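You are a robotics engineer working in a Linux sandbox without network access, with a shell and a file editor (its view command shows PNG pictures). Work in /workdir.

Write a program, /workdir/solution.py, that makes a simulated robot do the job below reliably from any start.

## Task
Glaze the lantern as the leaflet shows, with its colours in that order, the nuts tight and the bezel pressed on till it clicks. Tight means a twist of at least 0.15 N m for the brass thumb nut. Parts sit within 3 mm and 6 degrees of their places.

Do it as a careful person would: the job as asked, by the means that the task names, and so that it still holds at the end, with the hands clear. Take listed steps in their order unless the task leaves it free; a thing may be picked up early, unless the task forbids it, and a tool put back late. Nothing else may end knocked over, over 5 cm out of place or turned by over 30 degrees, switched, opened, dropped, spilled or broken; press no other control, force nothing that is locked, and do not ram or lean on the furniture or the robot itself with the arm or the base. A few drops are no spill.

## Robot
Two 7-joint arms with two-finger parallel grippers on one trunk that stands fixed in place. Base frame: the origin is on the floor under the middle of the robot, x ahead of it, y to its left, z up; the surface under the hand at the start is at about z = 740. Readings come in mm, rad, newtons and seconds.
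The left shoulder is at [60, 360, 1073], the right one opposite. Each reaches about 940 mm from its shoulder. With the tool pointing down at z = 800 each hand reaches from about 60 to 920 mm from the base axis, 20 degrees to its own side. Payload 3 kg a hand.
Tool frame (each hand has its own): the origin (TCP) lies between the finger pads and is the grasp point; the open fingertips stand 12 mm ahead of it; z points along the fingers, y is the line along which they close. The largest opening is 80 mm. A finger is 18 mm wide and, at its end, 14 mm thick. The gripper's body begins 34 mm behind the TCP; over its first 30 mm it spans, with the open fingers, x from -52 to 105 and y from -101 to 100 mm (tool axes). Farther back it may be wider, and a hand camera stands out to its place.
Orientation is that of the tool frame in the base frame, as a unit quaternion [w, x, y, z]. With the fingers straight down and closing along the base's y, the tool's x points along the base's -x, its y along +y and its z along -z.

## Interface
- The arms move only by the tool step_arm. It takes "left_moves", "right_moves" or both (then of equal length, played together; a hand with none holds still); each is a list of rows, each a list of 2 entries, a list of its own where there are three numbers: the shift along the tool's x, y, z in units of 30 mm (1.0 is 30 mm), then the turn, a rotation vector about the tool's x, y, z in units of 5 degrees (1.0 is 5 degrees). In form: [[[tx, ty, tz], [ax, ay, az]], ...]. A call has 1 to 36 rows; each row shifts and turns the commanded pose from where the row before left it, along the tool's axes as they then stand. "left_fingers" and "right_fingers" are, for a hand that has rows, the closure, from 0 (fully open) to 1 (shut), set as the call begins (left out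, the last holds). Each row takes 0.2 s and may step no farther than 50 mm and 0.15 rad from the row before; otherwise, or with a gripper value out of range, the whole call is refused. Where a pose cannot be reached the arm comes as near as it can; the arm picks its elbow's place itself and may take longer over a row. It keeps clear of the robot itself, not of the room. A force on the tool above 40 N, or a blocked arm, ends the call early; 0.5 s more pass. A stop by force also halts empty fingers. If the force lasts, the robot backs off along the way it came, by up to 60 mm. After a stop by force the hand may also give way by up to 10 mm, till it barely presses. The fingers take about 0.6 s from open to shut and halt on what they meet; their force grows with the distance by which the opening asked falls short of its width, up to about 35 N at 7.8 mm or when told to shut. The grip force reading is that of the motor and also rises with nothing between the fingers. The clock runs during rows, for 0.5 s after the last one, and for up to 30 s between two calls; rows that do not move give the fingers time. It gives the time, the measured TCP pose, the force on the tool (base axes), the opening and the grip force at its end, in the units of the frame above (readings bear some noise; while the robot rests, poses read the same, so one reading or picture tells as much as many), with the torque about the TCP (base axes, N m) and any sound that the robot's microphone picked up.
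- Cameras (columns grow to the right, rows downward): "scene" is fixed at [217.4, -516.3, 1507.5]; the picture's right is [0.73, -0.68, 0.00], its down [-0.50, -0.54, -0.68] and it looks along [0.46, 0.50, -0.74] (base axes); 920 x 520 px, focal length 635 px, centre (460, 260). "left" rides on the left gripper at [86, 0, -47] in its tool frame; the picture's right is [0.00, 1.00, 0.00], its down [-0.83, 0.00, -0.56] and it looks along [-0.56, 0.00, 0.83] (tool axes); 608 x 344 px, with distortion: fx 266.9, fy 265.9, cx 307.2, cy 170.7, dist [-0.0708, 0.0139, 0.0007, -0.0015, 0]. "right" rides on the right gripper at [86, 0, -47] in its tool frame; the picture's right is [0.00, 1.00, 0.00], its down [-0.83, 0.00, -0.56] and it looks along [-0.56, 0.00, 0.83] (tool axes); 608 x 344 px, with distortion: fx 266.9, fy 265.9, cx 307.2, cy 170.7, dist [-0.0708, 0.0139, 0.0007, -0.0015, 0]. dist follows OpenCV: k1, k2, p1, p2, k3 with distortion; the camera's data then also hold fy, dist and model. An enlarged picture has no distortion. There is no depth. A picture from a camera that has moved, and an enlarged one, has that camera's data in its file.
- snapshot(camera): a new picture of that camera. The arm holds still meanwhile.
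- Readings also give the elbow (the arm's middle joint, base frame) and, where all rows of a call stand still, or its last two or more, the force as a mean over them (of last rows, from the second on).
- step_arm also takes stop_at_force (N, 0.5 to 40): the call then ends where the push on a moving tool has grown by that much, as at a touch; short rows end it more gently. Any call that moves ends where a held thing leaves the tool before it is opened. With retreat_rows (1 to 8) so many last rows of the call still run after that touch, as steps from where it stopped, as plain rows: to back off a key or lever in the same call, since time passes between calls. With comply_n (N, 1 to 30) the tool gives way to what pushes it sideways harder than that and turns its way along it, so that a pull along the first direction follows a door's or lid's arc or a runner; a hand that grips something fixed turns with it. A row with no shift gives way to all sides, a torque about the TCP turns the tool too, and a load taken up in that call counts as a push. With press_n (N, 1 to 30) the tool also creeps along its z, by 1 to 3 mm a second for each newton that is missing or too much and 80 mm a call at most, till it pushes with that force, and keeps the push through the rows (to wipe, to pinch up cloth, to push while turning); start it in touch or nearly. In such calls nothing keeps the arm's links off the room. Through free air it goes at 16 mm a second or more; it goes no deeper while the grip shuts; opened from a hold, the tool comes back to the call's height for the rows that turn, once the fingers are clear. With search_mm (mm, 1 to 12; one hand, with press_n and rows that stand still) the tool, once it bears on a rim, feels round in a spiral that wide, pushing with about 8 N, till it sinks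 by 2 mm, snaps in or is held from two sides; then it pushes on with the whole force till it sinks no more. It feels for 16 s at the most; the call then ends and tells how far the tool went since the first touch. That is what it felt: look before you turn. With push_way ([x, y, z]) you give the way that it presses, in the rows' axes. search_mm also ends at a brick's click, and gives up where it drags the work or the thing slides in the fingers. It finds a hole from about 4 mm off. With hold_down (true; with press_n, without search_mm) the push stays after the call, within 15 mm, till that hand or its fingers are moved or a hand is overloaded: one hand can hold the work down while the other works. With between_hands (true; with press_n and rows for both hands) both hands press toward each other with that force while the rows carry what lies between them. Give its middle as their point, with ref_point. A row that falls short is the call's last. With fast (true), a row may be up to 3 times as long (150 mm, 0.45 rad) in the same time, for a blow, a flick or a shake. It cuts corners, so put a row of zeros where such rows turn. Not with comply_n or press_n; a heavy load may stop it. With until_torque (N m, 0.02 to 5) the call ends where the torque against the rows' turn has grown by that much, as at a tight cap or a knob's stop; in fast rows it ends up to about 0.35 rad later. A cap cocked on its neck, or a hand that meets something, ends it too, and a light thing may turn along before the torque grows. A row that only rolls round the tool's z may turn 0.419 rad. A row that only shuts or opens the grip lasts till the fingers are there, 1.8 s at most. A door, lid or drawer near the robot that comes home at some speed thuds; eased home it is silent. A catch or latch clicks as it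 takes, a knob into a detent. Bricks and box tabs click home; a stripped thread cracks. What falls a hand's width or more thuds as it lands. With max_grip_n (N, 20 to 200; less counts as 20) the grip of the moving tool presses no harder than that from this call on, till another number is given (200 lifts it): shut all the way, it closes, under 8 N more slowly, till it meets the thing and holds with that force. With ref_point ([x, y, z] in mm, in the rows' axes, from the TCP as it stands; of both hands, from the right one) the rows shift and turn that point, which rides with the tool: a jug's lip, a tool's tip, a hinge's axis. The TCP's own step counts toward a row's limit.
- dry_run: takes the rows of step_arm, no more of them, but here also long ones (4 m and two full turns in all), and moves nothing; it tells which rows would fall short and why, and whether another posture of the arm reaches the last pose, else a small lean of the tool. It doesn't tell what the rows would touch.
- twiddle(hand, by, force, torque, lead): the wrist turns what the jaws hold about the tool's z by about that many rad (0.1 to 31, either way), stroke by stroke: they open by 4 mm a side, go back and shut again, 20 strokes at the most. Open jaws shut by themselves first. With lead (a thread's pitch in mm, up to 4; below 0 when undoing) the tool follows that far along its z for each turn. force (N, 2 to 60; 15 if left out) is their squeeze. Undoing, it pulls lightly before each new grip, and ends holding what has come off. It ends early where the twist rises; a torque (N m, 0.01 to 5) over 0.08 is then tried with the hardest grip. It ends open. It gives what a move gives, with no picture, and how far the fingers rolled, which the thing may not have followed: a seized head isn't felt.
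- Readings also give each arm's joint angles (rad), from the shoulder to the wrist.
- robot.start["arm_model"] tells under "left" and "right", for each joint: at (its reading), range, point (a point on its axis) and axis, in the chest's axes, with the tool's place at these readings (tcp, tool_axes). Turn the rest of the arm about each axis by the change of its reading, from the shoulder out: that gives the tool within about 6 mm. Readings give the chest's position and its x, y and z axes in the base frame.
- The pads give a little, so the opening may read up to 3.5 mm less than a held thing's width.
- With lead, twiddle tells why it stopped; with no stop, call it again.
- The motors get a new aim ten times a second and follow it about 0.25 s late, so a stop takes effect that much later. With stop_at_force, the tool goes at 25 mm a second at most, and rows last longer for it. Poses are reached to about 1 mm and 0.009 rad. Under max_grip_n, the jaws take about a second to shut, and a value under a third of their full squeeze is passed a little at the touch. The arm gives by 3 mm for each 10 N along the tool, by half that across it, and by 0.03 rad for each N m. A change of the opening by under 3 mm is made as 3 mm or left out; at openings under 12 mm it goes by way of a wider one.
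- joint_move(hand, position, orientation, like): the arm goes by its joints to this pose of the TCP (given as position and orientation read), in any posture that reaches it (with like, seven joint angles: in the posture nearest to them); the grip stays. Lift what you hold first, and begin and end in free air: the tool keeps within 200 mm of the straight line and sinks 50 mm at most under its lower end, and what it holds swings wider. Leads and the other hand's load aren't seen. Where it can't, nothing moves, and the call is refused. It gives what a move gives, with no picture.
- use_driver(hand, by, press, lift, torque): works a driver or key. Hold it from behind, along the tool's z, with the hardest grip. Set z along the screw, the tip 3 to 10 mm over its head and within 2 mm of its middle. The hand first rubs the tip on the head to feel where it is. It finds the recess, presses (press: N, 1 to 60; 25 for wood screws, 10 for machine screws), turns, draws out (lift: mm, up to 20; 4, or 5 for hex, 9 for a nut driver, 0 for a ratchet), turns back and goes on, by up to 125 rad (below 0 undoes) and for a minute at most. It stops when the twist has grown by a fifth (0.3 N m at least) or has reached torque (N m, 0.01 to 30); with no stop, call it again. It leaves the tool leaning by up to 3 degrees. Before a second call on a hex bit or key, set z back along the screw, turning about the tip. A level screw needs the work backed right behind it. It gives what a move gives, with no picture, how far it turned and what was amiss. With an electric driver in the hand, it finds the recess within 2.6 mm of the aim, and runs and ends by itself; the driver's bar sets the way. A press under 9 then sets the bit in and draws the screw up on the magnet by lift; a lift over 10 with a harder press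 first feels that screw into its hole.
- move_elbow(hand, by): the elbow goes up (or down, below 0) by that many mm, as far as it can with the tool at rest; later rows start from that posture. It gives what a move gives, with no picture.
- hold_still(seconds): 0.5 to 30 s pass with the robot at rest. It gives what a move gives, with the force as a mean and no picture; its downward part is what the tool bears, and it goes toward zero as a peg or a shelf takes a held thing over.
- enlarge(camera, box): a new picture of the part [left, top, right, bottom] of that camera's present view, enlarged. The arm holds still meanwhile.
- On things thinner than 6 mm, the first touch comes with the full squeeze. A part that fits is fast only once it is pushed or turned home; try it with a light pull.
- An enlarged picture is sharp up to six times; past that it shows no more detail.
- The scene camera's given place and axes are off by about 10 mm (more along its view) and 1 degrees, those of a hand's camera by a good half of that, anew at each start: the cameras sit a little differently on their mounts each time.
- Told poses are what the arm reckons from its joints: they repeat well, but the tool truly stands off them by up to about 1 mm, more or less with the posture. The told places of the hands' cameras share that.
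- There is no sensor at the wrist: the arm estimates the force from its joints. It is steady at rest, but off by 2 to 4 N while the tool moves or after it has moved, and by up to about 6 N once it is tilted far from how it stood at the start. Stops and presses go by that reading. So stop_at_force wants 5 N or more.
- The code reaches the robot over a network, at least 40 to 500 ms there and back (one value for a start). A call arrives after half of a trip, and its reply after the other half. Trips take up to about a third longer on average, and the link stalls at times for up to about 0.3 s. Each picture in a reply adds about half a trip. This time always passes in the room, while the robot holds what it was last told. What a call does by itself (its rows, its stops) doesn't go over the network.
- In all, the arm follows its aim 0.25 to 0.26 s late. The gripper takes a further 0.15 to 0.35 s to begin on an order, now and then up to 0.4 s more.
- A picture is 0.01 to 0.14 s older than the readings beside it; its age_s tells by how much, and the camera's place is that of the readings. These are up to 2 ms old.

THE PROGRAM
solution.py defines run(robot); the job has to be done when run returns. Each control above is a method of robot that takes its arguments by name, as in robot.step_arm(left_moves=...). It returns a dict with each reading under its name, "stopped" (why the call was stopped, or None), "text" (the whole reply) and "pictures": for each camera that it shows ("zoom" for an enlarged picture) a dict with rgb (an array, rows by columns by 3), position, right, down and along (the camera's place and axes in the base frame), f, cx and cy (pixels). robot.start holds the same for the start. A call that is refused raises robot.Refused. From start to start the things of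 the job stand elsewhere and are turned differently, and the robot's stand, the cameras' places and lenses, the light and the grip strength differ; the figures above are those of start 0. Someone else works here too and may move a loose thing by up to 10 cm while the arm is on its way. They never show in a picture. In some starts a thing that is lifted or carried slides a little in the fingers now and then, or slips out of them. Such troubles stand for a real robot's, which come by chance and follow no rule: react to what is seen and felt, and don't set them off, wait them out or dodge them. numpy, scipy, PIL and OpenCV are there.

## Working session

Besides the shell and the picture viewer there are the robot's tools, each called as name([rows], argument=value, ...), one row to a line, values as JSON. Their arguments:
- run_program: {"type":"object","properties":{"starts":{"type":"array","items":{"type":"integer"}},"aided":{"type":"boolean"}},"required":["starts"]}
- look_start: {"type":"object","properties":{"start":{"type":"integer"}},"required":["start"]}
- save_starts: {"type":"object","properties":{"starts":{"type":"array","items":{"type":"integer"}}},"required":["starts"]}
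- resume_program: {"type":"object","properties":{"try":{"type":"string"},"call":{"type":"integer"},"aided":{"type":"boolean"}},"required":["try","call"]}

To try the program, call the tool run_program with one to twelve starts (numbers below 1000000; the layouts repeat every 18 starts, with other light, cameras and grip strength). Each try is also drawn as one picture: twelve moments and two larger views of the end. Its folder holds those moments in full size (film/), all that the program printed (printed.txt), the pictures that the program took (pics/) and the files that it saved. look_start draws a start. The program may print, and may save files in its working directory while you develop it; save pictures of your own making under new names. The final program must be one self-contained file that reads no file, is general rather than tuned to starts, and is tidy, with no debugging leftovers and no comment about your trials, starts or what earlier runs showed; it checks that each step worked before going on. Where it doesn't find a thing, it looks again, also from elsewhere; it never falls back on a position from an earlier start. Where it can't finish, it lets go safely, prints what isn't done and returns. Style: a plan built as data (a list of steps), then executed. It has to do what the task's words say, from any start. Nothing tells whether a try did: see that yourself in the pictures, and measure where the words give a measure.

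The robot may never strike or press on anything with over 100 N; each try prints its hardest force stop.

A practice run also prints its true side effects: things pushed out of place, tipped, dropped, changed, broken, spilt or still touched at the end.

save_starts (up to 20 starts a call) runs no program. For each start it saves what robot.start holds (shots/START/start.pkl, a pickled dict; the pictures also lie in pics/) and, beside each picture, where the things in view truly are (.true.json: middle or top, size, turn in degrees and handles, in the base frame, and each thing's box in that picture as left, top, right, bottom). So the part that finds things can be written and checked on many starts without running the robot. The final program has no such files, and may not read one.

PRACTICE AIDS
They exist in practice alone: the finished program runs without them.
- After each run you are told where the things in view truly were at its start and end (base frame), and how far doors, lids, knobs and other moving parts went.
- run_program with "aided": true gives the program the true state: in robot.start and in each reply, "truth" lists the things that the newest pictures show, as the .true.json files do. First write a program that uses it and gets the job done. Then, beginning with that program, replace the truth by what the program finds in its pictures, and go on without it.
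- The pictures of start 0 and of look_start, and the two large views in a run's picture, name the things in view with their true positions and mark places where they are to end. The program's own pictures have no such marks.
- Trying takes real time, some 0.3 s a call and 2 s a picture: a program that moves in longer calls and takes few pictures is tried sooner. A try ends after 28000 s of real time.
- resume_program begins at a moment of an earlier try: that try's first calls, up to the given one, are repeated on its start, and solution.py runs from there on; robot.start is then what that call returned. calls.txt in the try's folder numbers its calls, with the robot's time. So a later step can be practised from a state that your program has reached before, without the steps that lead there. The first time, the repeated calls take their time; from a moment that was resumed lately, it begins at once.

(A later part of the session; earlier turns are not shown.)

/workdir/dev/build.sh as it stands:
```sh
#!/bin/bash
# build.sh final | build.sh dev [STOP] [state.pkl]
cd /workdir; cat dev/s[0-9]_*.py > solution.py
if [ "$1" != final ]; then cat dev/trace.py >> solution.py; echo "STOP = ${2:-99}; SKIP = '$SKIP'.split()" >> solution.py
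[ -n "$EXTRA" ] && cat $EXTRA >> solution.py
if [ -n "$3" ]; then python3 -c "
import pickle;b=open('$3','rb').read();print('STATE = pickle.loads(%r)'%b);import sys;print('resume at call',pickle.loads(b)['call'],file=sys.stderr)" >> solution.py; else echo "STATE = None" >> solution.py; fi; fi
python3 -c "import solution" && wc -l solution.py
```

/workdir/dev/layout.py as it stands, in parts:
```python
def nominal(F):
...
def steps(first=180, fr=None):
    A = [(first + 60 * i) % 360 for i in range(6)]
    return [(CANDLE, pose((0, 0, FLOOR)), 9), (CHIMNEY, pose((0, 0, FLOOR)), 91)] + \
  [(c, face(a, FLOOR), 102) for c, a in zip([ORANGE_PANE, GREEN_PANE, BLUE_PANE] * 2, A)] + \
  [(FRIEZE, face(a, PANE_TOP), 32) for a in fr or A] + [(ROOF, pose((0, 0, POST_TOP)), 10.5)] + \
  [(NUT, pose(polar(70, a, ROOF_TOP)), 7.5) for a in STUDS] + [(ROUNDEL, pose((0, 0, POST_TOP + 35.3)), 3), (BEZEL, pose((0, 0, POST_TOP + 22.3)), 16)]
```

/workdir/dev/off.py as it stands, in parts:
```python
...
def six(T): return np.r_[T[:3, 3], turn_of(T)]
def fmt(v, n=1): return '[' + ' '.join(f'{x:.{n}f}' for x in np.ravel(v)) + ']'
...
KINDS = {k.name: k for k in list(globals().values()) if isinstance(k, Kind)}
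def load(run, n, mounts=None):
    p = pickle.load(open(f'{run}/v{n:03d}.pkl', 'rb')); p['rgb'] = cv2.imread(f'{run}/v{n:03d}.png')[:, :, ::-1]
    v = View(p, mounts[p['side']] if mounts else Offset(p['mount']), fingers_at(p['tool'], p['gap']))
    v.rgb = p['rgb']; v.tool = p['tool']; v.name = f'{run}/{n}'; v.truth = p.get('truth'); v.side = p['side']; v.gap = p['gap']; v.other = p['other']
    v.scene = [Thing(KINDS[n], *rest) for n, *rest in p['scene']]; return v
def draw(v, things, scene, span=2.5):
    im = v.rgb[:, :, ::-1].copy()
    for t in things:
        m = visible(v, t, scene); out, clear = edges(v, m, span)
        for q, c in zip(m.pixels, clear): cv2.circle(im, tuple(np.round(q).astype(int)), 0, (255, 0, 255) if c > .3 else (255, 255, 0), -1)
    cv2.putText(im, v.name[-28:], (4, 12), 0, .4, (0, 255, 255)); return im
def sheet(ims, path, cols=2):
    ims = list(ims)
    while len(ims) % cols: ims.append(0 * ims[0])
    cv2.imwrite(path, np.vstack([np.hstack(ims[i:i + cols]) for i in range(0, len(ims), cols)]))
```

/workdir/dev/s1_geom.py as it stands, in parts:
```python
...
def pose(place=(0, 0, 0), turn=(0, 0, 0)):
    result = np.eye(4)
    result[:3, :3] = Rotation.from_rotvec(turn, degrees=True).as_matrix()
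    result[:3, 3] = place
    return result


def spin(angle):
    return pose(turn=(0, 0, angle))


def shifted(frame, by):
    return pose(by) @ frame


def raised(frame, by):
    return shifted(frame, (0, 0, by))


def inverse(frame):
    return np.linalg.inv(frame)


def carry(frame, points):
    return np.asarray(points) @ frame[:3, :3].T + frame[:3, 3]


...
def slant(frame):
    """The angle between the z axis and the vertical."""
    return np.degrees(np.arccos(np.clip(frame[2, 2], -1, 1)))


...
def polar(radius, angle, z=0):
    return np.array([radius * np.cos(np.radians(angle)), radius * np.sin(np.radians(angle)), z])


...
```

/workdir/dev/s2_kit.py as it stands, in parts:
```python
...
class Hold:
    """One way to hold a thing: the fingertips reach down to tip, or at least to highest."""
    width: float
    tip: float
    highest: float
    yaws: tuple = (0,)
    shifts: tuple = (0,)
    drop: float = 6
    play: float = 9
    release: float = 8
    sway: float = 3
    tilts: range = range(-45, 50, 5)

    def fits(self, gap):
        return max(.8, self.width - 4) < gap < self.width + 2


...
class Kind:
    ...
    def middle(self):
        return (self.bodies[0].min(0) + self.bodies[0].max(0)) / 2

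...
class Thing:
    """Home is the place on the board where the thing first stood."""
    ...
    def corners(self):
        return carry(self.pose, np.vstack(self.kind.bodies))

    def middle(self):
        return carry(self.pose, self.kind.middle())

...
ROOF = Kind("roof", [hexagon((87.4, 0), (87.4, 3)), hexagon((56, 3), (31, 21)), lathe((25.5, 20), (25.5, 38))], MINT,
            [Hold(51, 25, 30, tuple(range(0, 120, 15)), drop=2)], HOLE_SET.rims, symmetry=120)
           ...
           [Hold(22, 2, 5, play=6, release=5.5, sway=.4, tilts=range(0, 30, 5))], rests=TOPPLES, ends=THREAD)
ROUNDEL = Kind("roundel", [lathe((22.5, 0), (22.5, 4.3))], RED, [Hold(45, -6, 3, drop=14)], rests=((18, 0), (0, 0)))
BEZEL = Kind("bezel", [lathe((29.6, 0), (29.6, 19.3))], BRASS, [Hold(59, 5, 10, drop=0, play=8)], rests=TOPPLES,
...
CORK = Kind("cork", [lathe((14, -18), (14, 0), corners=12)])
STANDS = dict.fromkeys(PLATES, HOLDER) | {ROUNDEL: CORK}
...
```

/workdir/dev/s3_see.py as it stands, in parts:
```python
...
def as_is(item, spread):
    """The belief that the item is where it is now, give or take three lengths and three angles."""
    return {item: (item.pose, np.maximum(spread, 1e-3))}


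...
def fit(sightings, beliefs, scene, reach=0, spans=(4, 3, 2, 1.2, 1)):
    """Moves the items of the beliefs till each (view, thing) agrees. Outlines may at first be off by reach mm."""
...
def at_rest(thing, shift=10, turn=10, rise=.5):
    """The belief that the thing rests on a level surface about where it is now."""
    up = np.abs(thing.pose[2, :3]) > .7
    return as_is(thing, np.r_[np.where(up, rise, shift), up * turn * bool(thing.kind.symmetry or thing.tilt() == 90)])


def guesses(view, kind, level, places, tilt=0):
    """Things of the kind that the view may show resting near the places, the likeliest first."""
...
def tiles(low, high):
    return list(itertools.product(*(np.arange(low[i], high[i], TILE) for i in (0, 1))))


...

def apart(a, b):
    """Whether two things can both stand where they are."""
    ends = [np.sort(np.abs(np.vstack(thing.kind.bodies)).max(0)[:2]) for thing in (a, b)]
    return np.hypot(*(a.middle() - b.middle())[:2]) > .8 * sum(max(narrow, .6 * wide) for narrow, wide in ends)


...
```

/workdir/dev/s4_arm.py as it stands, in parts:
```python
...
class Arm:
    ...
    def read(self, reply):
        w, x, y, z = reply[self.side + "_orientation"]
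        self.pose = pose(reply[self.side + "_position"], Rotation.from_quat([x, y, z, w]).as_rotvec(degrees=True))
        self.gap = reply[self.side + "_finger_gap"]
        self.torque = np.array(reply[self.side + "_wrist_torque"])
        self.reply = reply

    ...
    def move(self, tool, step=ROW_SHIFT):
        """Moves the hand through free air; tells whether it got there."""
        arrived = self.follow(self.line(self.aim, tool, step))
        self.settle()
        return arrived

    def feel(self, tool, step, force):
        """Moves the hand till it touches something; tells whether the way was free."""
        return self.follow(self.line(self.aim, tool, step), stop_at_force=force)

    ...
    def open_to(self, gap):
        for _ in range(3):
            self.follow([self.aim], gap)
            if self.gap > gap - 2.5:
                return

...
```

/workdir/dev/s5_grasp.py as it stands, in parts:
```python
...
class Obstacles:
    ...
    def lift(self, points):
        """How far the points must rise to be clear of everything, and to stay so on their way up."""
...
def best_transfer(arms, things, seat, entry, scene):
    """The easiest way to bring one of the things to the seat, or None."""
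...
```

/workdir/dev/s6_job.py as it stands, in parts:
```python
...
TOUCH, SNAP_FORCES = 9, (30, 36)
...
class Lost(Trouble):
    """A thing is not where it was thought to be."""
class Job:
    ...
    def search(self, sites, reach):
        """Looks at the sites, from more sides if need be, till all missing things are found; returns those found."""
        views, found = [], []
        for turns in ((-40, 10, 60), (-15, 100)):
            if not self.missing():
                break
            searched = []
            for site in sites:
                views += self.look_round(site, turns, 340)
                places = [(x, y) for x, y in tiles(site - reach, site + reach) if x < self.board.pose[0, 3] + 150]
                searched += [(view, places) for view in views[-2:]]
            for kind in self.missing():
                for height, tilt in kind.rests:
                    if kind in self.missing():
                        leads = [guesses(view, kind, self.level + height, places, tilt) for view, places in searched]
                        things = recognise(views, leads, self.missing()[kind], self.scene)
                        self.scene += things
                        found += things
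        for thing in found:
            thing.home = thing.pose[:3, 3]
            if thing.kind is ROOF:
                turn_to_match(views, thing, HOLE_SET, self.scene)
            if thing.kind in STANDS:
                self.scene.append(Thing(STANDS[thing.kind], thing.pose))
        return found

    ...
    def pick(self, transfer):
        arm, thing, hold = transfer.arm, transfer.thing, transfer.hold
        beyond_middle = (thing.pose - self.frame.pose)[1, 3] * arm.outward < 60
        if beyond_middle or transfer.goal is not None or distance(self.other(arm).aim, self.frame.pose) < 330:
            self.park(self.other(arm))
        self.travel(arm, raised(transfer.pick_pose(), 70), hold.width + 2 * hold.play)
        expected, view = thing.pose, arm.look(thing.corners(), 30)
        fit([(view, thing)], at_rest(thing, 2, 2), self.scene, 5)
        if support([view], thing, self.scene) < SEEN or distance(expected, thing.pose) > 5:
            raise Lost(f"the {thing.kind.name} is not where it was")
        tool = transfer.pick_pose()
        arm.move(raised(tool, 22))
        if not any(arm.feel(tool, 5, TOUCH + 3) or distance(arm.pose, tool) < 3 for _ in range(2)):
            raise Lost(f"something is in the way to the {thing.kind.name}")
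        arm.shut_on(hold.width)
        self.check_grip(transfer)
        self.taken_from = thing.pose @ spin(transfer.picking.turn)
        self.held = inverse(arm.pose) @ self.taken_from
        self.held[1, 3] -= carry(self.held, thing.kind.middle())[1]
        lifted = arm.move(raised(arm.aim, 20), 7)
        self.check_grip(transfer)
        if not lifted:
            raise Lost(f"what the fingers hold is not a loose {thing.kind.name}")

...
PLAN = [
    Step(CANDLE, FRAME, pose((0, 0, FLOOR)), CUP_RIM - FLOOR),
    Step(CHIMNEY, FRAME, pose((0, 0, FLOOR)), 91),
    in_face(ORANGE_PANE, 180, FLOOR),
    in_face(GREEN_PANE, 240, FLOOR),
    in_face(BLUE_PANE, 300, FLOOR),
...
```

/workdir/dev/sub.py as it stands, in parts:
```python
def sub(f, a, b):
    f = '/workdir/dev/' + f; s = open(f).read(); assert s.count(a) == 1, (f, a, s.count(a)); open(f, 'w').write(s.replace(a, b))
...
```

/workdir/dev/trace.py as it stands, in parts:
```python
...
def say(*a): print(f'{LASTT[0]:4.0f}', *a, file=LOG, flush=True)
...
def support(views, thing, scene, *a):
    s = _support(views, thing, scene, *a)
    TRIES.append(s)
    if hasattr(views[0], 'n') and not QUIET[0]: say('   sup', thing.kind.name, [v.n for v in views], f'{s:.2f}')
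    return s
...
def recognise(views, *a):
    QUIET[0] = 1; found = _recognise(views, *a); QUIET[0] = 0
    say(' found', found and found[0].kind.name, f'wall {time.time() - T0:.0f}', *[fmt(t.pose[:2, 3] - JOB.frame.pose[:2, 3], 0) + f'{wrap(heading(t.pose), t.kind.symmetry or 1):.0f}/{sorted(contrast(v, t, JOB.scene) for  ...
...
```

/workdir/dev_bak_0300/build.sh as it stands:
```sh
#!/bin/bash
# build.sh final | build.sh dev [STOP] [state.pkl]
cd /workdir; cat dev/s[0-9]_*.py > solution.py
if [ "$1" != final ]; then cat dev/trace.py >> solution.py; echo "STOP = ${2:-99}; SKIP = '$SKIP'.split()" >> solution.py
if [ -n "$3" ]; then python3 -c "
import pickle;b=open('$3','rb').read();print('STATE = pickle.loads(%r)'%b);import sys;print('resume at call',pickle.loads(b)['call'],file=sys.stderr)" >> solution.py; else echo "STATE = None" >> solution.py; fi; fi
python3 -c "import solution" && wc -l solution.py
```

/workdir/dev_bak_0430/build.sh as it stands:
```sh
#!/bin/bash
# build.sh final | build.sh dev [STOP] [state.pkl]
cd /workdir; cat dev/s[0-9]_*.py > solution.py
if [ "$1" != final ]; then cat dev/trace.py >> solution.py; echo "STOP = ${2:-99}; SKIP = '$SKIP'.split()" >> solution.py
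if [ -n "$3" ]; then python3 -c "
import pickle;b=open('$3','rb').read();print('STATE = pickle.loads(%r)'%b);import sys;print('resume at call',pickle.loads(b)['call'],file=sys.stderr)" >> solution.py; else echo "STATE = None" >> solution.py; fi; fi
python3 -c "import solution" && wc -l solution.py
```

```bash
cd /workdir; cat > dev/p6.py <<'EOF'
# offline: roundel flat on the board at random places
import pickle, time, sys
exec(open('dev/off.py').read())
class Rob: start = pickle.load(open('shots/0/start.pkl', 'rb'))
arms = [Arm(Rob, s) for s in ('left', 'right')]
rng = np.random.default_rng(1)
def tl(t): return np.degrees(np.arctan2(-t[2, 0], -t[2, 2]))
step = PLAN[-2]
for i in range(int(sys.argv[1])):
    F = np.array([770, -100 + rng.choice([0, -50, -100, -150, 50]), 760.]); T = nominal(F)
    T += [Thing(CORK, t.pose) for t in T if t.kind is ROUNDEL]
    for k, seat, _ in steps():
        if k is ROUNDEL: break
        t = [t for t in T if t.kind is k and not t.fitted][0]; t.pose = pose(F) @ seat; t.fitted = True
    t = [t for t in T if t.kind is ROUNDEL][0]; t.home = t.pose[:3, 3]; ob = Obstacles([o for o in T if o is not t])
    for _ in range(100):
        off = polar(rng.uniform(37, float(sys.argv[2])), rng.uniform(0, 360))
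        t.pose = pose(t.home + off - (0, 0, 18))
        if ob.lift(carry(raised(t.pose, 2), ROUNDEL.bodies[0])) == 0: break
    seat = [t for t in T if t.kind is ROOF][0].pose @ step.seat
    t0 = time.time(); w = best_transfer(arms, [t], seat, step.entry, T)
    s = f'F{F[1]:.0f} at {(t.middle() - F)[:2].round()} t{time.time() - t0:.1f}'
    if not w: print(s, 'NONE'); continue
    print(s, w.arm.side[0], f'c{w.cost:.0f} tilt {tl(w.grasp):.0f} lift {w.picking.lift:.1f} drop {w.placing.lift:.1f}')
EOF
python3 dev/p6.py 24 60
```

```text
Traceback (most recent call last):
  File "/workdir/dev/p6.py", line 10, in <module>
    F = np.array([770, -100 + rng.choice([0, -50, -100, -150, 50]), 760.]); T = nominal(F)
                                                                                ^^^^^^^
NameError: name 'nominal' is not defined
```

```bash
cd /workdir; sed -i "s#^exec(open('dev/off.py').read())#exec(open('dev/off.py').read()); exec(open('dev/layout.py').read())#" dev/p6.py; python3 dev/p6.py 24 60
```

```text
F-200 at [ 16. 246.] t0.2 NONE
F-200 at [-42. 254.] t0.4 r c22 tilt 5 lift 8.5 drop 1.7
F-50 at [ 29. 209.] t0.3 NONE
F-200 at [ -9. 157.] t0.7 r c21 tilt 0 lift 7.8 drop 2.0
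F-100 at [ 12. 235.] t0.3 NONE
F-150 at [ -7. 244.] t0.3 NONE
F-200 at [-30. 253.] t0.3 r c25 tilt 5 lift 8.5 drop 1.7
F-150 at [-29. 142.] t0.8 r c21 tilt 0 lift 7.8 drop 2.0
F-150 at [  3. 237.] t0.2 NONE
F-200 at [-48. 172.] t0.6 r c22 tilt -5 lift 8.5 drop 1.7
F-200 at [-57. 193.] t0.5 r c20 tilt 0 lift 7.8 drop 2.0
F-250 at [ 24. 218.] t0.2 r c31 tilt 5 lift 8.5 drop 1.7
F-200 at [  3. 164.] t0.5 r c25 tilt -5 lift 8.5 drop 1.7
F-250 at [ 12. 244.] t0.2 r c30 tilt 5 lift 8.5 drop 1.7
F-200 at [ -8. 149.] t0.6 r c22 tilt 0 lift 7.8 drop 2.0
F-50 at [ -7. 161.] t0.6 NONE
F-150 at [  4. 169.] t0.5 NONE
F-100 at [-27. 247.] t0.3 NONE
F-50 at [-30. 149.] t0.7 NONE
F-100 at [-31. 255.] t0.3 NONE
F-200 at [ -2. 151.] t0.6 r c23 tilt -5 lift 8.5 drop 1.7
F-150 at [ 15. 248.] t0.2 NONE
F-100 at [-19. 252.] t0.3 NONE
F-200 at [ -7. 253.] t0.2 NONE
```

```bash
cd /workdir; cat > dev/t7.py <<'EOF'
exec(open('dev/off.py').read())
run = 'runs/021_start155'
ims = []
for ns in ((107, 108, 109), (111, 112, 113)):
    vs = [load(run, n) for n in ns]; scene = [t for t in vs[0].scene if t.kind is not ROUNDEL]
    F = scene[0].pose[:3, 3]
    t = Thing(ROUNDEL, pose(F + (-14, 225, 18)))
    fit([(v, t) for v in vs], at_rest(t), scene, spans=(5, 4, 3, 2)); print(fmt(six(t.pose)), support(vs, t, scene))
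    fit([(v, t) for v in vs], as_is(t, (10, 10, 10, 25, 25, 0)), scene, spans=(6, 6, 5, 4, 3, 2)); print(fmt(six(t.pose)), slant(t.pose), support(vs, t, scene), t.corners()[:, 2].min() - F[2])
    print([x for x in load(run, 110).truth if 'roundel' in x['name']])
    ims += [draw(v, [t], scene) for v in vs]
for run, ns in (('runs/021_start146', (137, 138, 139)), ('runs/021_start152', (128, 129, 130)), ('runs/021_start144', (105, 106, 107))):
    vs = [load(run, n) for n in ns]; scene = [t for t in vs[0].scene if t.kind is not ROUNDEL]; F = scene[0].pose[:3, 3]
    for h in (18, 0):
      for t in recognise(vs, [guesses(v, ROUNDEL, F[2] + h, tiles(F - (150, -50, 0), F + (150, 350, 0))) for v in vs], 1, scene):
        print(run, h, fmt(six(t.pose)), support(vs, t, scene))
        fit([(v, t) for v in vs], as_is(t, (10, 10, 10, 25, 25, 0)), scene, spans=(6, 6, 5, 4, 3, 2)); print(fmt(six(t.pose)), slant(t.pose), support(vs, t, scene), t.corners()[:, 2].min() - F[2])
sheet(ims[:4], '/tmp/a.png')
EOF
python3 dev/t7.py
```

```text
[756.5 174.5 776.6 -0.0 -0.0 -0.0] 0.23880597014925373
[757.3 170.5 772.2 -33.3 6.9 0.0] 34.02381411515375 0.8805970149253731 0.7946930347621901
[{'name': 'red glass roundel', 'centre': [757.0, 172.0, 774.0], 'size': [45.0, 45.0, 5.0], 'yaw': -10.0, 'tilt': 34, 'foot_top_z': [759.0, 789.0]}]
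[757.0 173.5 776.7 -0.0 -0.0 -0.0] 0.26153846153846155
[757.6 170.5 772.1 -33.8 6.9 0.0] 34.509612192332526 0.8769230769230769 0.47553320765280205
[{'name': 'red glass roundel', 'centre': [757.0, 172.0, 774.0], 'size': [45.0, 45.0, 5.0], 'yaw': -10.0, 'tilt': 34, 'foot_top_z': [759.0, 789.0]}]
runs/021_start146 18 [792.8 76.6 777.1 0.0 0.0 -0.0] 0.22857142857142856
[797.0 67.6 760.7 -1.3 -1.2 -0.0] 1.756816646949379 0.7846153846153846 0.8271300857747974
runs/021_start146 0 [797.1 67.6 760.5 -0.0 -0.0 -0.0] 0.7538461538461538
[797.0 67.6 760.6 -0.9 -1.4 0.0] 1.6321816942210665 0.7692307692307693 0.7899063010675036
runs/021_start152 0 [777.5 -89.2 760.8 -0.0 -0.0 -0.0] 0.7692307692307693
[777.4 -89.3 761.3 -0.6 -1.0 -0.0] 1.1302310054643816 0.8088235294117647 1.1040698633180455
```

```bash
cd /workdir; python3 - <<'EOF'
exec(open('dev/sub.py').read())
print(open('dev/sub.py').read())
sub('dev/s3_see.py', '''def apart(a, b):''', '''def find_lean(views, thing, scene):
    """Tells whether a disc lies level or leans on something, and how."""
    fit([(view, thing) for view in views], as_is(thing, (10, 10, 10, 25, 25, 0)), scene, spans=(6, 6, 5, 4, 3, 2))
    if slant(thing.pose) < 10:
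        thing.pose = pose(thing.pose[:3, 3])


def apart(a, b):''')
sub('dev/s6_job.py', '''            if thing.kind in STANDS:
''', '''            if thing.kind is ROUNDEL:
                find_lean(views, thing, self.scene)
            if thing.kind in STANDS:
''')
sub('dev/s2_kit.py', '''[Hold(45, -6, 3, drop=14)], rests=((18, 0), (0, 0)))''', '''[Hold(45, -3, 5, drop=14, sink=3)],
               rests=((18, 0), (0, 0)))''')
sub('dev/s2_kit.py', '''    sway: float = 3
''', '''    sway: float = 3
    sink: float = 0
''')
sub('dev/s2_kit.py', '''    """One way to hold a thing: the fingertips reach down to tip, or at least to highest."""
''', '''    """One way to hold a thing so wide.

    The fingertips reach down to tip, or at least to highest, and then feel their way deeper by sink. They open by
    play on each side to take the thing and by release to let it go, at most drop over its seat. It may sway in them
    by some degrees. Yaws, shifts and tilts tell how the hand may stand to it.
    """
''')
sub('dev/s6_job.py', '''arm.feel(tool, 5, TOUCH + 3) or distance''', '''arm.feel(raised(tool, -hold.sink), 5, TOUCH + 3) or distance''')
EOF
python3 dev/p6.py 24 60
cat > dev/t8.py <<'EOF'
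exec(open('dev/off.py').read())
for run in sorted(glob.glob('runs/02[01]_start*')):
    st = pickle.load(open(run + '/state00.pkl', 'rb')); n = st['npic']
    scene = [Thing(KINDS[k], *rest) for k, *rest in st['scene']]
    t = [t for t in scene if t.kind is ROUNDEL][0]; scene = [s for s in scene if s.kind is not CORK]
    first = 12 if n < 22 or int(run.split('start')[1]) % 18 != 13 else 12
    vs = [load(run, i) for i in range(12, 18)]; b = t.pose
    fit([(v, t) for v in vs], as_is(t, (10, 10, 10, 25, 25, 0)), scene, spans=(6, 6, 5, 4, 3, 2))
    print(run, n, fmt(six(inverse(b) @ t.pose)), t.pose[2, 3].round(1))
EOF
python3 dev/t8.py
```

```text
def sub(f, a, b):
    f = '/workdir/dev/' + f; s = open(f).read(); assert s.count(a) == 1, (f, a, s.count(a)); open(f, 'w').write(s.replace(a, b))
def between(f, a, b, new):
    f = '/workdir/dev/' + f; s = open(f).read(); i = s.index(a); j = s.index(b, i + 1) if b else len(s); open(f, 'w').write(s[:i] + new + s[j:])

F-200 at [ 16. 246.] t0.3 NONE
F-200 at [-42. 254.] t0.3 r c22 tilt 5 lift 8.5 drop 1.7
F-50 at [ 29. 209.] t0.3 NONE
F-200 at [ -9. 157.] t0.6 r c21 tilt 0 lift 7.8 drop 2.0
F-100 at [ 12. 235.] t0.3 NONE
F-150 at [ -7. 244.] t0.3 NONE
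F-200 at [-30. 253.] t0.3 r c25 tilt 5 lift 8.5 drop 1.7
F-150 at [-29. 142.] t1.0 r c21 tilt 0 lift 7.8 drop 2.0
F-150 at [  3. 237.] t0.3 NONE
F-200 at [-48. 172.] t0.9 r c22 tilt -5 lift 8.5 drop 1.7
F-200 at [-57. 193.] t0.6 r c20 tilt 0 lift 7.8 drop 2.0
F-250 at [ 24. 218.] t0.2 r c31 tilt 5 lift 8.5 drop 1.7
F-200 at [  3. 164.] t0.5 r c25 tilt -5 lift 8.5 drop 1.7
F-250 at [ 12. 244.] t0.2 r c30 tilt 5 lift 8.5 drop 1.7
F-200 at [ -8. 149.] t0.7 r c22 tilt 0 lift 7.8 drop 2.0
F-50 at [ -7. 161.] t0.6 NONE
F-150 at [  4. 169.] t0.5 NONE
F-100 at [-27. 247.] t0.4 NONE
F-50 at [-30. 149.] t0.8 NONE
F-100 at [-31. 255.] t0.3 NONE
F-200 at [ -2. 151.] t0.9 r c23 tilt -5 lift 8.5 drop 1.7
F-150 at [ 15. 248.] t0.3 NONE
F-100 at [-19. 252.] t0.3 NONE
F-200 at [ -7. 253.] t0.2 NONE
runs/020_start109 17 [-0.1 0.0 0.2 -0.9 -0.2 -0.0] 777.7
runs/020_start110 17 [0.1 -0.1 0.1 0.3 -1.5 0.0] 779.4
runs/020_start112 17 [-0.0 0.1 0.2 0.2 -1.5 0.0] 780.2
runs/020_start115 17 [0.1 -0.0 0.1 -0.8 -1.4 -0.0] 778.0
runs/020_start118 17 [0.0 -0.0 -0.0 -0.4 -1.1 0.0] 777.4
runs/020_start119 17 [-0.0 0.0 0.0 -1.3 -1.2 -0.0] 779.0
runs/020_start121 27 [-0.0 0.0 0.2 -0.6 -0.7 -0.0] 778.9
runs/020_start122 17 [-0.0 -0.0 0.1 0.1 -0.4 -0.0] 778.4
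runs/020_start123 17 [0.1 -0.1 0.1 -0.4 -1.3 -0.0] 778.4
runs/020_start124 17 [-0.0 -0.0 0.1 -0.8 -1.7 -0.0] 778.9
runs/020_start125 17 [0.2 -0.1 0.3 0.4 -1.8 -0.0] 779.2
runs/020_start139 27 [0.1 0.0 -0.1 -1.0 -1.0 -0.0] 778.5
runs/021_start144 17 [0.0 -0.1 0.0 -0.4 -1.3 -0.0] 777.8
runs/021_start146 17 [0.0 0.1 -0.0 -0.1 -2.6 -0.0] 777.9
runs/021_start147 17 [0.5 -0.1 -0.2 -0.6 -2.0 0.0] 776.4
runs/021_start149 17 [0.1 -0.1 -0.0 -1.0 -1.2 0.0] 779.6
runs/021_start152 17 [-0.1 -0.0 0.1 -0.6 -1.3 -0.0] 779.0
runs/021_start155 17 [-0.1 0.0 0.1 0.1 -0.1 0.0] 778.4Traceback (most recent call last):
  File "<stdin>", line 3, in <module>
  File "<string>", line 2, in sub
FileNotFoundError: [Errno 2] No such file or directory: '/workdir/dev/dev/s3_see.py'
```

```bash
cd /workdir; python3 - <<'EOF'
exec(open('dev/sub.py').read())
sub('s3_see.py', '''def apart(a, b):''', '''def find_lean(views, thing, scene):
    """Tells whether a disc lies level or leans on something, and how."""
    fit([(view, thing) for view in views], as_is(thing, (10, 10, 10, 25, 25, 0)), scene, spans=(6, 6, 5, 4, 3, 2))
    if slant(thing.pose) < 10:
        thing.pose = pose(thing.pose[:3, 3])


def apart(a, b):''')
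sub('s6_job.py', '''            if thing.kind in STANDS:
''', '''            if thing.kind is ROUNDEL:
                find_lean(views, thing, self.scene)
            if thing.kind in STANDS:
''')
sub('s2_kit.py', '''[Hold(45, -6, 3, drop=14)], rests=((18, 0), (0, 0)))''', '''[Hold(45, -3, 5, drop=14, sink=3)],
               rests=((18, 0), (0, 0)))''')
sub('s2_kit.py', '''    sway: float = 3
''', '''    sway: float = 3
    sink: float = 0
''')
sub('s2_kit.py', '''    """One way to hold a thing: the fingertips reach down to tip, or at least to highest."""
''', '''    """One way to hold a thing so wide.

    The fingertips reach down to tip, or at least to highest, and then feel their way deeper by sink. They open by
    play on each side to take the thing and by release to let it go, at most drop over its seat. It may sway in them
    by some degrees. Yaws, shifts and tilts tell how the hand may stand to it.
    """
''')
sub('s6_job.py', '''arm.feel(tool, 5, TOUCH + 3) or distance''', '''arm.feel(raised(tool, -hold.sink), 5, TOUCH + 3) or distance''')
EOF
python3 dev/p6.py 24 60
```

```text
F-200 at [ 16. 246.] t0.2 r c23 tilt 20 lift 6.7 drop 2.0
F-200 at [-42. 254.] t0.3 r c16 tilt 5 lift 5.5 drop 1.7
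F-50 at [ 29. 209.] t0.3 l c19 tilt 15 lift 6.5 drop 1.1
F-200 at [ -9. 157.] t0.6 r c15 tilt 0 lift 4.8 drop 2.0
F-100 at [ 12. 235.] t0.3 l c24 tilt 20 lift 6.7 drop 2.0
F-150 at [ -7. 244.] t0.3 r c25 tilt 25 lift 6.8 drop 2.0
F-200 at [-30. 253.] t0.3 r c17 tilt 10 lift 6.1 drop 1.4
F-150 at [-29. 142.] t0.8 r c15 tilt 0 lift 4.8 drop 2.0
F-150 at [  3. 237.] t0.3 r c25 tilt 25 lift 6.9 drop 1.9
F-200 at [-48. 172.] t0.6 r c16 tilt -5 lift 5.5 drop 1.7
F-200 at [-57. 193.] t0.5 r c14 tilt 0 lift 4.8 drop 2.0
F-250 at [ 24. 218.] t0.2 r c19 tilt 10 lift 6.1 drop 1.4
F-200 at [  3. 164.] t0.5 r c18 tilt -10 lift 6.1 drop 1.4
F-250 at [ 12. 244.] t0.2 r c18 tilt 10 lift 6.1 drop 1.4
F-200 at [ -8. 149.] t0.7 r c16 tilt 0 lift 4.8 drop 2.0
F-50 at [ -7. 161.] t0.6 l c19 tilt 15 lift 6.5 drop 1.1
F-150 at [  4. 169.] t0.4 r c26 tilt -25 lift 6.8 drop 2.0
F-100 at [-27. 247.] t0.3 l c24 tilt 20 lift 6.7 drop 2.0
F-50 at [-30. 149.] t0.8 l c19 tilt 15 lift 6.5 drop 1.1
F-100 at [-31. 255.] t0.3 l c24 tilt 20 lift 6.7 drop 2.0
F-200 at [ -2. 151.] t0.7 r c17 tilt -5 lift 5.5 drop 1.7
F-150 at [ 15. 248.] t0.2 l c27 tilt 30 lift 6.8 drop 2.0
F-100 at [-19. 252.] t0.4 l c24 tilt 20 lift 6.7 drop 2.0
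F-200 at [ -7. 253.] t0.3 r c19 tilt 15 lift 6.5 drop 1.1
```

```bash
cd /workdir; cat > dev/x2.py <<'EOF'
# exercise: drop the roundel on purpose, then let the program recover
def EXTRA(robot):
    global RNG; RNG = np.random.default_rng(int(robot.start['pictures']['left']['rgb'].sum()) % 100000)
DROPS = {ROUNDEL: 2}; HOME = []
_insert = Job.insert
def insert(s, b, step):
    k = b.thing.kind; arm = b.arm
    if DROPS.get(k):
        DROPS[k] -= 1; HOME.append(b.thing.pose)
        goal = shifted(HOME[0], polar(RNG.uniform(14, 26), RNG.uniform(0, 360), RNG.uniform(8, 20))) @ spin(b.picking.turn)
        arm.move(raised(arm.aim, 20)); arm.move(goal @ inverse(s.held)); arm.open_to(75)
        say(' DROP', k.name); raise Lost('dropped')
    _insert(s, b, step)
Job.insert = insert
EOF
SKIP="pane frieze nut candle chimney" EXTRA=dev/x2.py dev/build.sh dev
```

```text
1577 solution.py
```

run_program(starts=[162,164,167,170,173,175], aided=true)

```text
start 162: the program ran to its end; ended at 264 s after 127 calls; force stops 0; side effects: none; picture: runs/022_start162/film.png
truly, at the start (base frame, mm): battery candle middle [750.0, 200.0, 805.0], turned 0.0 degrees; glass chimney middle [842.0, 180.0, 807.0], turned 0.0 degrees; orange lantern pane middle [670.0, 205.0, 795.0], turned -90.0 degrees; leaded frieze middle [670.0, -405.0, 775.0], turned -90.0 degrees; green lantern pane middle [670.0, 25.0, 795.0], turned -90.0 degrees; leaded frieze middle [670.0, -225.0, 775.0], turned -90.0 degrees; blue lantern pane middle [670.0, 115.0, 795.0], turned -90.0 degrees; leaded frieze middle [670.0, -315.0, 775.0], turned -90.0 degrees; orange lantern pane middle [605.0, 115.0, 795.0], turned -90.0 degrees; leaded frieze middle [605.0, -315.0, 775.0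], turned -90.0 degrees; green lantern pane middle [605.0, 205.0, 795.0], turned -90.0 degrees; leaded frieze middle [605.0, -405.0, 775.0], turned -90.0 degrees; blue lantern pane middle [605.0, 25.0, 795.0], turned -90.0 degrees; leaded frieze middle [605.0, -225.0, 775.0], turned -90.0 degrees; lantern roof middle [798.0, -345.0, 779.0], turned -90.0 degrees; red glass roundel middle [750.0, 100.0, 780.0], turned 0.0 degrees
truly, at the end (base frame, mm): battery candle middle [750.0, 200.0, 805.0], turned 0.0 degrees; glass chimney middle [842.0, 180.0, 807.0], turned 0.0 degrees; orange lantern pane middle [670.0, 205.0, 795.0], turned -90.0 degrees; leaded frieze middle [670.0, -405.0, 775.0], turned -90.0 degrees; green lantern pane middle [670.0, 25.0, 795.0], turned -90.0 degrees; leaded frieze middle [670.0, -225.0, 775.0], turned -90.0 degrees; blue lantern pane middle [670.0, 115.0, 795.0], turned -90.0 degrees; leaded frieze middle [670.0, -315.0, 775.0], turned -90.0 degrees; orange lantern pane middle [605.0, 115.0, 795.0], turned -90.0 degrees; leaded frieze middle [605.0, -315.0, 775.0], turned -90.0 degrees; green lantern pane middle [605.0, 205.0, 795.0], turned -90.0 degrees; leaded frieze middle [605.0, -405.0, 775.0], turned -90.0 degrees; blue lantern pane middle [605.0, 25.0, 795.0], turned -90.0 degrees; leaded frieze middle [605.0, -225.0, 775.0], turned -90.0 degrees; lantern roof middle [769.0, -100.0, 895.0], turned -90.0 degrees; red glass roundel middle [769.0, -100.0, 914.0], turned -66.0 degrees
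The lantern is glazed.

start 164: the program ran to its end; ended at 161 s after 76 calls; force stops 0; side effects: none; picture: runs/022_start164/film.png
truly, at the start (base frame, mm): battery candle middle [750.0, 150.0, 805.0], turned 0.0 degrees; glass chimney middle [842.0, 130.0, 807.0], turned 0.0 degrees; orange lantern pane middle [670.0, 155.0, 795.0], turned -90.0 degrees; leaded frieze middle [670.0, -455.0, 775.0], turned -90.0 degrees; green lantern pane middle [670.0, -25.0, 795.0], turned -90.0 degrees; leaded frieze middle [670.0, -275.0, 775.0], turned -90.0 degrees; blue lantern pane middle [670.0, 65.0, 795.0], turned -90.0 degrees; leaded frieze middle [670.0, -365.0, 775.0], turned -90.0 degrees; orange lantern pane middle [605.0, 65.0, 795.0], turned -90.0 degrees; leaded frieze middle [605.0, -365.0, 775.0], turned -90.0 degrees; green lantern pane middle [605.0, 155.0, 795.0], turned -90.0 degrees; leaded frieze middle [605.0, -455.0, 775.0], turned -90.0 degrees; blue lantern pane middle [605.0, -25.0, 795.0], turned -90.0 degrees; leaded frieze middle [605.0, -275.0, 775.0], turned -90.0 degrees; lantern roof middle [798.0, -395.0, 779.0], turned -90.0 degrees; red glass roundel middle [750.0, 50.0, 780.0], turned 0.0 degrees
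truly, at the end (base frame, mm): battery candle middle [750.0, 150.0, 805.0], turned 0.0 degrees; glass chimney middle [842.0, 130.0, 807.0], turned 0.0 degrees; orange lantern pane middle [670.0, 155.0, 795.0], turned -90.0 degrees; leaded frieze middle [670.0, -455.0, 775.0], turned -90.0 degrees; green lantern pane middle [670.0, -25.0, 795.0], turned -90.0 degrees; leaded frieze middle [670.0, -275.0, 775.0], turned -90.0 degrees; blue lantern pane middle [670.0, 65.0, 795.0], turned -90.0 degrees; leaded frieze middle [670.0, -365.0, 775.0], turned -90.0 degrees; orange lantern pane middle [605.0, 65.0, 795.0], turned -90.0 degrees; leaded frieze middle [605.0, -365.0, 775.0], turned -90.0 degrees; green lantern pane middle [605.0, 155.0, 795.0], turned -90.0 degrees; leaded frieze middle [605.0, -455.0, 775.0], turned -90.0 degrees; blue lantern pane middle [605.0, -25.0, 795.0], turned -90.0 degrees; leaded frieze middle [605.0, -275.0, 775.0], turned -90.0 degrees; lantern roof middle [769.0, -151.0, 895.0], turned -90.0 degrees; red glass roundel middle [750.0, 27.0, 774.0], turned 7.0 degrees
Stopped: no roundel was found that can be brought to its seat. Not fitted: roundel, bezel.

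start 167: the program ran to its end; ended at 279 s after 143 calls; force stops 0; side effects: none; picture: runs/022_start167/film.png
truly, at the start (base frame, mm): battery candle middle [750.0, 100.0, 805.0], turned 0.0 degrees; glass chimney middle [842.0, 80.0, 807.0], turned 0.0 degrees; orange lantern pane middle [670.0, 105.0, 795.0], turned -90.0 degrees; leaded frieze middle [670.0, -505.0, 775.0], turned -90.0 degrees; green lantern pane middle [670.0, -75.0, 795.0], turned -90.0 degrees; leaded frieze middle [670.0, -325.0, 775.0], turned -90.0 degrees; blue lantern pane middle [670.0, 15.0, 795.0], turned -90.0 degrees; leaded frieze middle [670.0, -415.0, 775.0], turned -90.0 degrees; orange lantern pane middle [605.0, 15.0, 795.0], turned -90.0 degrees; leaded frieze middle [605.0, -415.0, 775.0], turned -90.0 degrees; green lantern pane middle [605.0, 105.0, 795.0], turned -90.0 degrees; leaded frieze middle [605.0, -505.0, 775.0], turned -90.0 degrees; blue lantern pane middle [605.0, -75.0, 795.0], turned -90.0 degrees; leaded frieze middle [605.0, -325.0, 775.0], turned -90.0 degrees; lantern roof middle [798.0, -445.0, 779.0], turned -90.0 degrees; red glass roundel middle [750.0, 0.0, 780.0], turned 0.0 degrees
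truly, at the end (base frame, mm): battery candle middle [750.0, 100.0, 805.0], turned 0.0 degrees; glass chimney middle [842.0, 80.0, 807.0], turned 0.0 degrees; orange lantern pane middle [670.0, 105.0, 795.0], turned -90.0 degrees; leaded frieze middle [670.0, -505.0, 775.0], turned -90.0 degrees; green lantern pane middle [670.0, -75.0, 795.0], turned -90.0 degrees; leaded frieze middle [670.0, -325.0, 775.0], turned -90.0 degrees; blue lantern pane middle [670.0, 15.0, 795.0], turned -90.0 degrees; leaded frieze middle [670.0, -415.0, 775.0], turned -90.0 degrees; orange lantern pane middle [605.0, 15.0, 795.0], turned -90.0 degrees; leaded frieze middle [605.0, -415.0, 775.0], turned -90.0 degrees; green lantern pane middle [605.0, 105.0, 795.0], turned -90.0 degrees; leaded frieze middle [605.0, -505.0, 775.0], turned -90.0 degrees; blue lantern pane middle [605.0, -75.0, 795.0], turned -90.0 degrees; leaded frieze middle [605.0, -325.0, 775.0], turned -90.0 degrees; lantern roof middle [770.0, -199.0, 895.0], turned -90.0 degrees; red glass roundel middle [771.0, -199.0, 914.0], turned 44.0 degrees
The lantern is glazed.

start 170: the program ran to its end; ended at 178 s after 72 calls; force stops 0; side effects: none; picture: runs/022_start170/film.png
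truly, at the start (base frame, mm): battery candle middle [750.0, 50.0, 805.0], turned 0.0 degrees; glass chimney middle [842.0, 30.0, 807.0], turned 0.0 degrees; orange lantern pane middle [670.0, 55.0, 795.0], turned -90.0 degrees; leaded frieze middle [670.0, -555.0, 775.0], turned -90.0 degrees; green lantern pane middle [670.0, -125.0, 795.0], turned -90.0 degrees; leaded frieze middle [670.0, -375.0, 775.0], turned -90.0 degrees; blue lantern pane middle [670.0, -35.0, 795.0], turned -90.0 degrees; leaded frieze middle [670.0, -465.0, 775.0], turned -90.0 degrees; orange lantern pane middle [605.0, -35.0, 795.0], turned -90.0 degrees; leaded frieze middle [605.0, -465.0, 775.0], turned -90.0 degrees; green lantern pane middle [605.0, 55.0, 795.0], turned -90.0 degrees; leaded frieze middle [605.0, -555.0, 775.0], turned -90.0 degrees; blue lantern pane middle [605.0, -125.0, 795.0], turned -90.0 degrees; leaded frieze middle [605.0, -375.0, 775.0], turned -90.0 degrees; lantern roof middle [798.0, -495.0, 779.0], turned -90.0 degrees; red glass roundel middle [750.0, -50.0, 780.0], turned 0.0 degrees
truly, at the end (base frame, mm): battery candle middle [750.0, 50.0, 805.0], turned 0.0 degrees; glass chimney middle [842.0, 30.0, 807.0], turned 0.0 degrees; orange lantern pane middle [670.0, 55.0, 795.0], turned -90.0 degrees; leaded frieze middle [670.0, -555.0, 775.0], turned -90.0 degrees; green lantern pane middle [670.0, -125.0, 795.0], turned -90.0 degrees; leaded frieze middle [670.0, -375.0, 775.0], turned -90.0 degrees; blue lantern pane middle [670.0, -35.0, 795.0], turned -90.0 degrees; leaded frieze middle [670.0, -465.0, 775.0], turned -90.0 degrees; orange lantern pane middle [605.0, -35.0, 795.0], turned -90.0 degrees; leaded frieze middle [605.0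, -465.0, 775.0], turned -90.0 degrees; green lantern pane middle [605.0, 55.0, 795.0], turned -90.0 degrees; leaded frieze middle [605.0, -555.0, 775.0], turned -90.0 degrees; blue lantern pane middle [605.0, -125.0, 795.0], turned -90.0 degrees; leaded frieze middle [605.0, -375.0, 775.0], turned -90.0 degrees; lantern roof middle [771.0, -251.0, 895.0], turned -90.0 degrees; red glass roundel middle [757.0, -72.0, 774.0], turned -1.0 degrees
Stopped: no roundel was found that can be brought to its seat. Not fitted: roundel, bezel.

start 173: the program ran to its end; ended at 233 s after 91 calls; force stops 1, the hardest at 46 N; side effects: none; picture: runs/022_start173/film.png
truly, at the start (base frame, mm): battery candle middle [750.0, 250.0, 805.0], turned 0.0 degrees; glass chimney middle [842.0, 230.0, 807.0], turned 0.0 degrees; orange lantern pane middle [670.0, 255.0, 795.0], turned -90.0 degrees; leaded frieze middle [670.0, -355.0, 775.0], turned -90.0 degrees; green lantern pane middle [670.0, 75.0, 795.0], turned -90.0 degrees; leaded frieze middle [670.0, -175.0, 775.0], turned -90.0 degrees; blue lantern pane middle [670.0, 165.0, 795.0], turned -90.0 degrees; leaded frieze middle [670.0, -265.0, 775.0], turned -90.0 degrees; orange lantern pane middle [605.0, 165.0, 795.0], turned -90.0 degrees; leaded frieze middle [605.0, -265.0, 775.0], turned -90.0 degrees; green lantern pane middle [605.0, 255.0, 795.0], turned -90.0 degrees; leaded frieze middle [605.0, -355.0, 775.0], turned -90.0 degrees; blue lantern pane middle [605.0, 75.0, 795.0], turned -90.0 degrees; leaded frieze middle [605.0, -175.0, 775.0], turned -90.0 degrees; lantern roof middle [798.0, -295.0, 779.0], turned -90.0 degrees; red glass roundel middle [750.0, 150.0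, 780.0], turned 0.0 degrees
truly, at the end (base frame, mm): battery candle middle [750.0, 250.0, 805.0], turned 1.0 degrees; glass chimney middle [842.0, 230.0, 807.0], turned 0.0 degrees; orange lantern pane middle [670.0, 255.0, 795.0], turned -90.0 degrees; leaded frieze middle [670.0, -355.0, 775.0], turned -90.0 degrees; green lantern pane middle [670.0, 75.0, 795.0], turned -90.0 degrees; leaded frieze middle [670.0, -175.0, 775.0], turned -90.0 degrees; blue lantern pane middle [670.0, 165.0, 795.0], turned -90.0 degrees; leaded frieze middle [670.0, -265.0, 775.0], turned -90.0 degrees; orange lantern pane middle [605.0, 165.0, 795.0], turned -90.0 degrees; leaded frieze middle [605.0, -265.0, 775.0], turned -90.0 degrees; green lantern pane middle [605.0, 255.0, 795.0], turned -90.0 degrees; leaded frieze middle [605.0, -355.0, 775.0], turned -90.0 degrees; blue lantern pane middle [605.0, 75.0, 795.0], turned -90.0 degrees; leaded frieze middle [605.0, -175.0, 775.0], turned -90.0 degrees; lantern roof middle [769.0, -50.0, 895.0], turned -90.0 degrees; red glass roundel middle [738.0, 102.0, 762.0], turned -32.0 degrees
Stopped: no roundel was found that can be brought to its seat. Not fitted: roundel, bezel.

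start 175: the program ran to its end; ended at 233 s after 99 calls; force stops 0; side effects: none; picture: runs/022_start175/film.png
truly, at the start (base frame, mm): battery candle middle [800.0, 250.0, 805.0], turned 0.0 degrees; glass chimney middle [892.0, 230.0, 807.0], turned 0.0 degrees; orange lantern pane middle [720.0, 255.0, 795.0], turned -90.0 degrees; leaded frieze middle [720.0, -355.0, 775.0], turned -90.0 degrees; green lantern pane middle [720.0, 75.0, 795.0], turned -90.0 degrees; leaded frieze middle [720.0, -175.0, 775.0], turned -90.0 degrees; blue lantern pane middle [720.0, 165.0, 795.0], turned -90.0 degrees; leaded frieze middle [720.0, -265.0, 775.0], turned -90.0 degrees; orange lantern pane middle [655.0, 165.0, 795.0], turned -90.0 degrees; leaded frieze middle [655.0, -265.0, 775.0], turned -90.0 degrees; green lantern pane middle [655.0, 255.0, 795.0], turned -90.0 degrees; leaded frieze middle [655.0, -355.0, 775.0], turned -90.0 degrees; blue lantern pane middle [655.0, 75.0, 795.0], turned -90.0 degrees; leaded frieze middle [655.0, -175.0, 775.0], turned -90.0 degrees; lantern roof middle [848.0, -295.0, 779.0], turned -90.0 degrees; red glass roundel middle [800.0, 150.0, 780.0], turned 0.0 degrees
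truly, at the end (base frame, mm): battery candle middle [800.0, 250.0, 805.0], turned 0.0 degrees; glass chimney middle [892.0, 230.0, 807.0], turned 0.0 degrees; orange lantern pane middle [720.0, 255.0, 795.0], turned -90.0 degrees; leaded frieze middle [720.0, -355.0, 775.0], turned -90.0 degrees; green lantern pane middle [720.0, 75.0, 795.0], turned -90.0 degrees; leaded frieze middle [720.0, -175.0, 775.0], turned -90.0 degrees; blue lantern pane middle [720.0, 165.0, 795.0], turned -90.0 degrees; leaded frieze middle [720.0, -265.0, 775.0], turned -90.0 degrees; orange lantern pane middle [655.0, 165.0, 795.0], turned -90.0 degrees; leaded frieze middle [655.0, -265.0, 775.0], turned -90.0 degrees; green lantern pane middle [655.0, 255.0, 795.0], turned -90.0 degrees; leaded frieze middle [655.0, -355.0, 775.0], turned -90.0 degrees; blue lantern pane middle [655.0, 75.0, 795.0], turned -90.0 degrees; leaded frieze middle [655.0, -175.0, 775.0], turned -90.0 degrees; lantern roof middle [787.0, -69.0, 895.0], turned -91.0 degrees; red glass roundel middle [810.0, 132.0, 775.0], turned 4.0 degrees
Stopped: no roundel was found that can be brought to its seat. Not fitted: roundel, bezel.
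```

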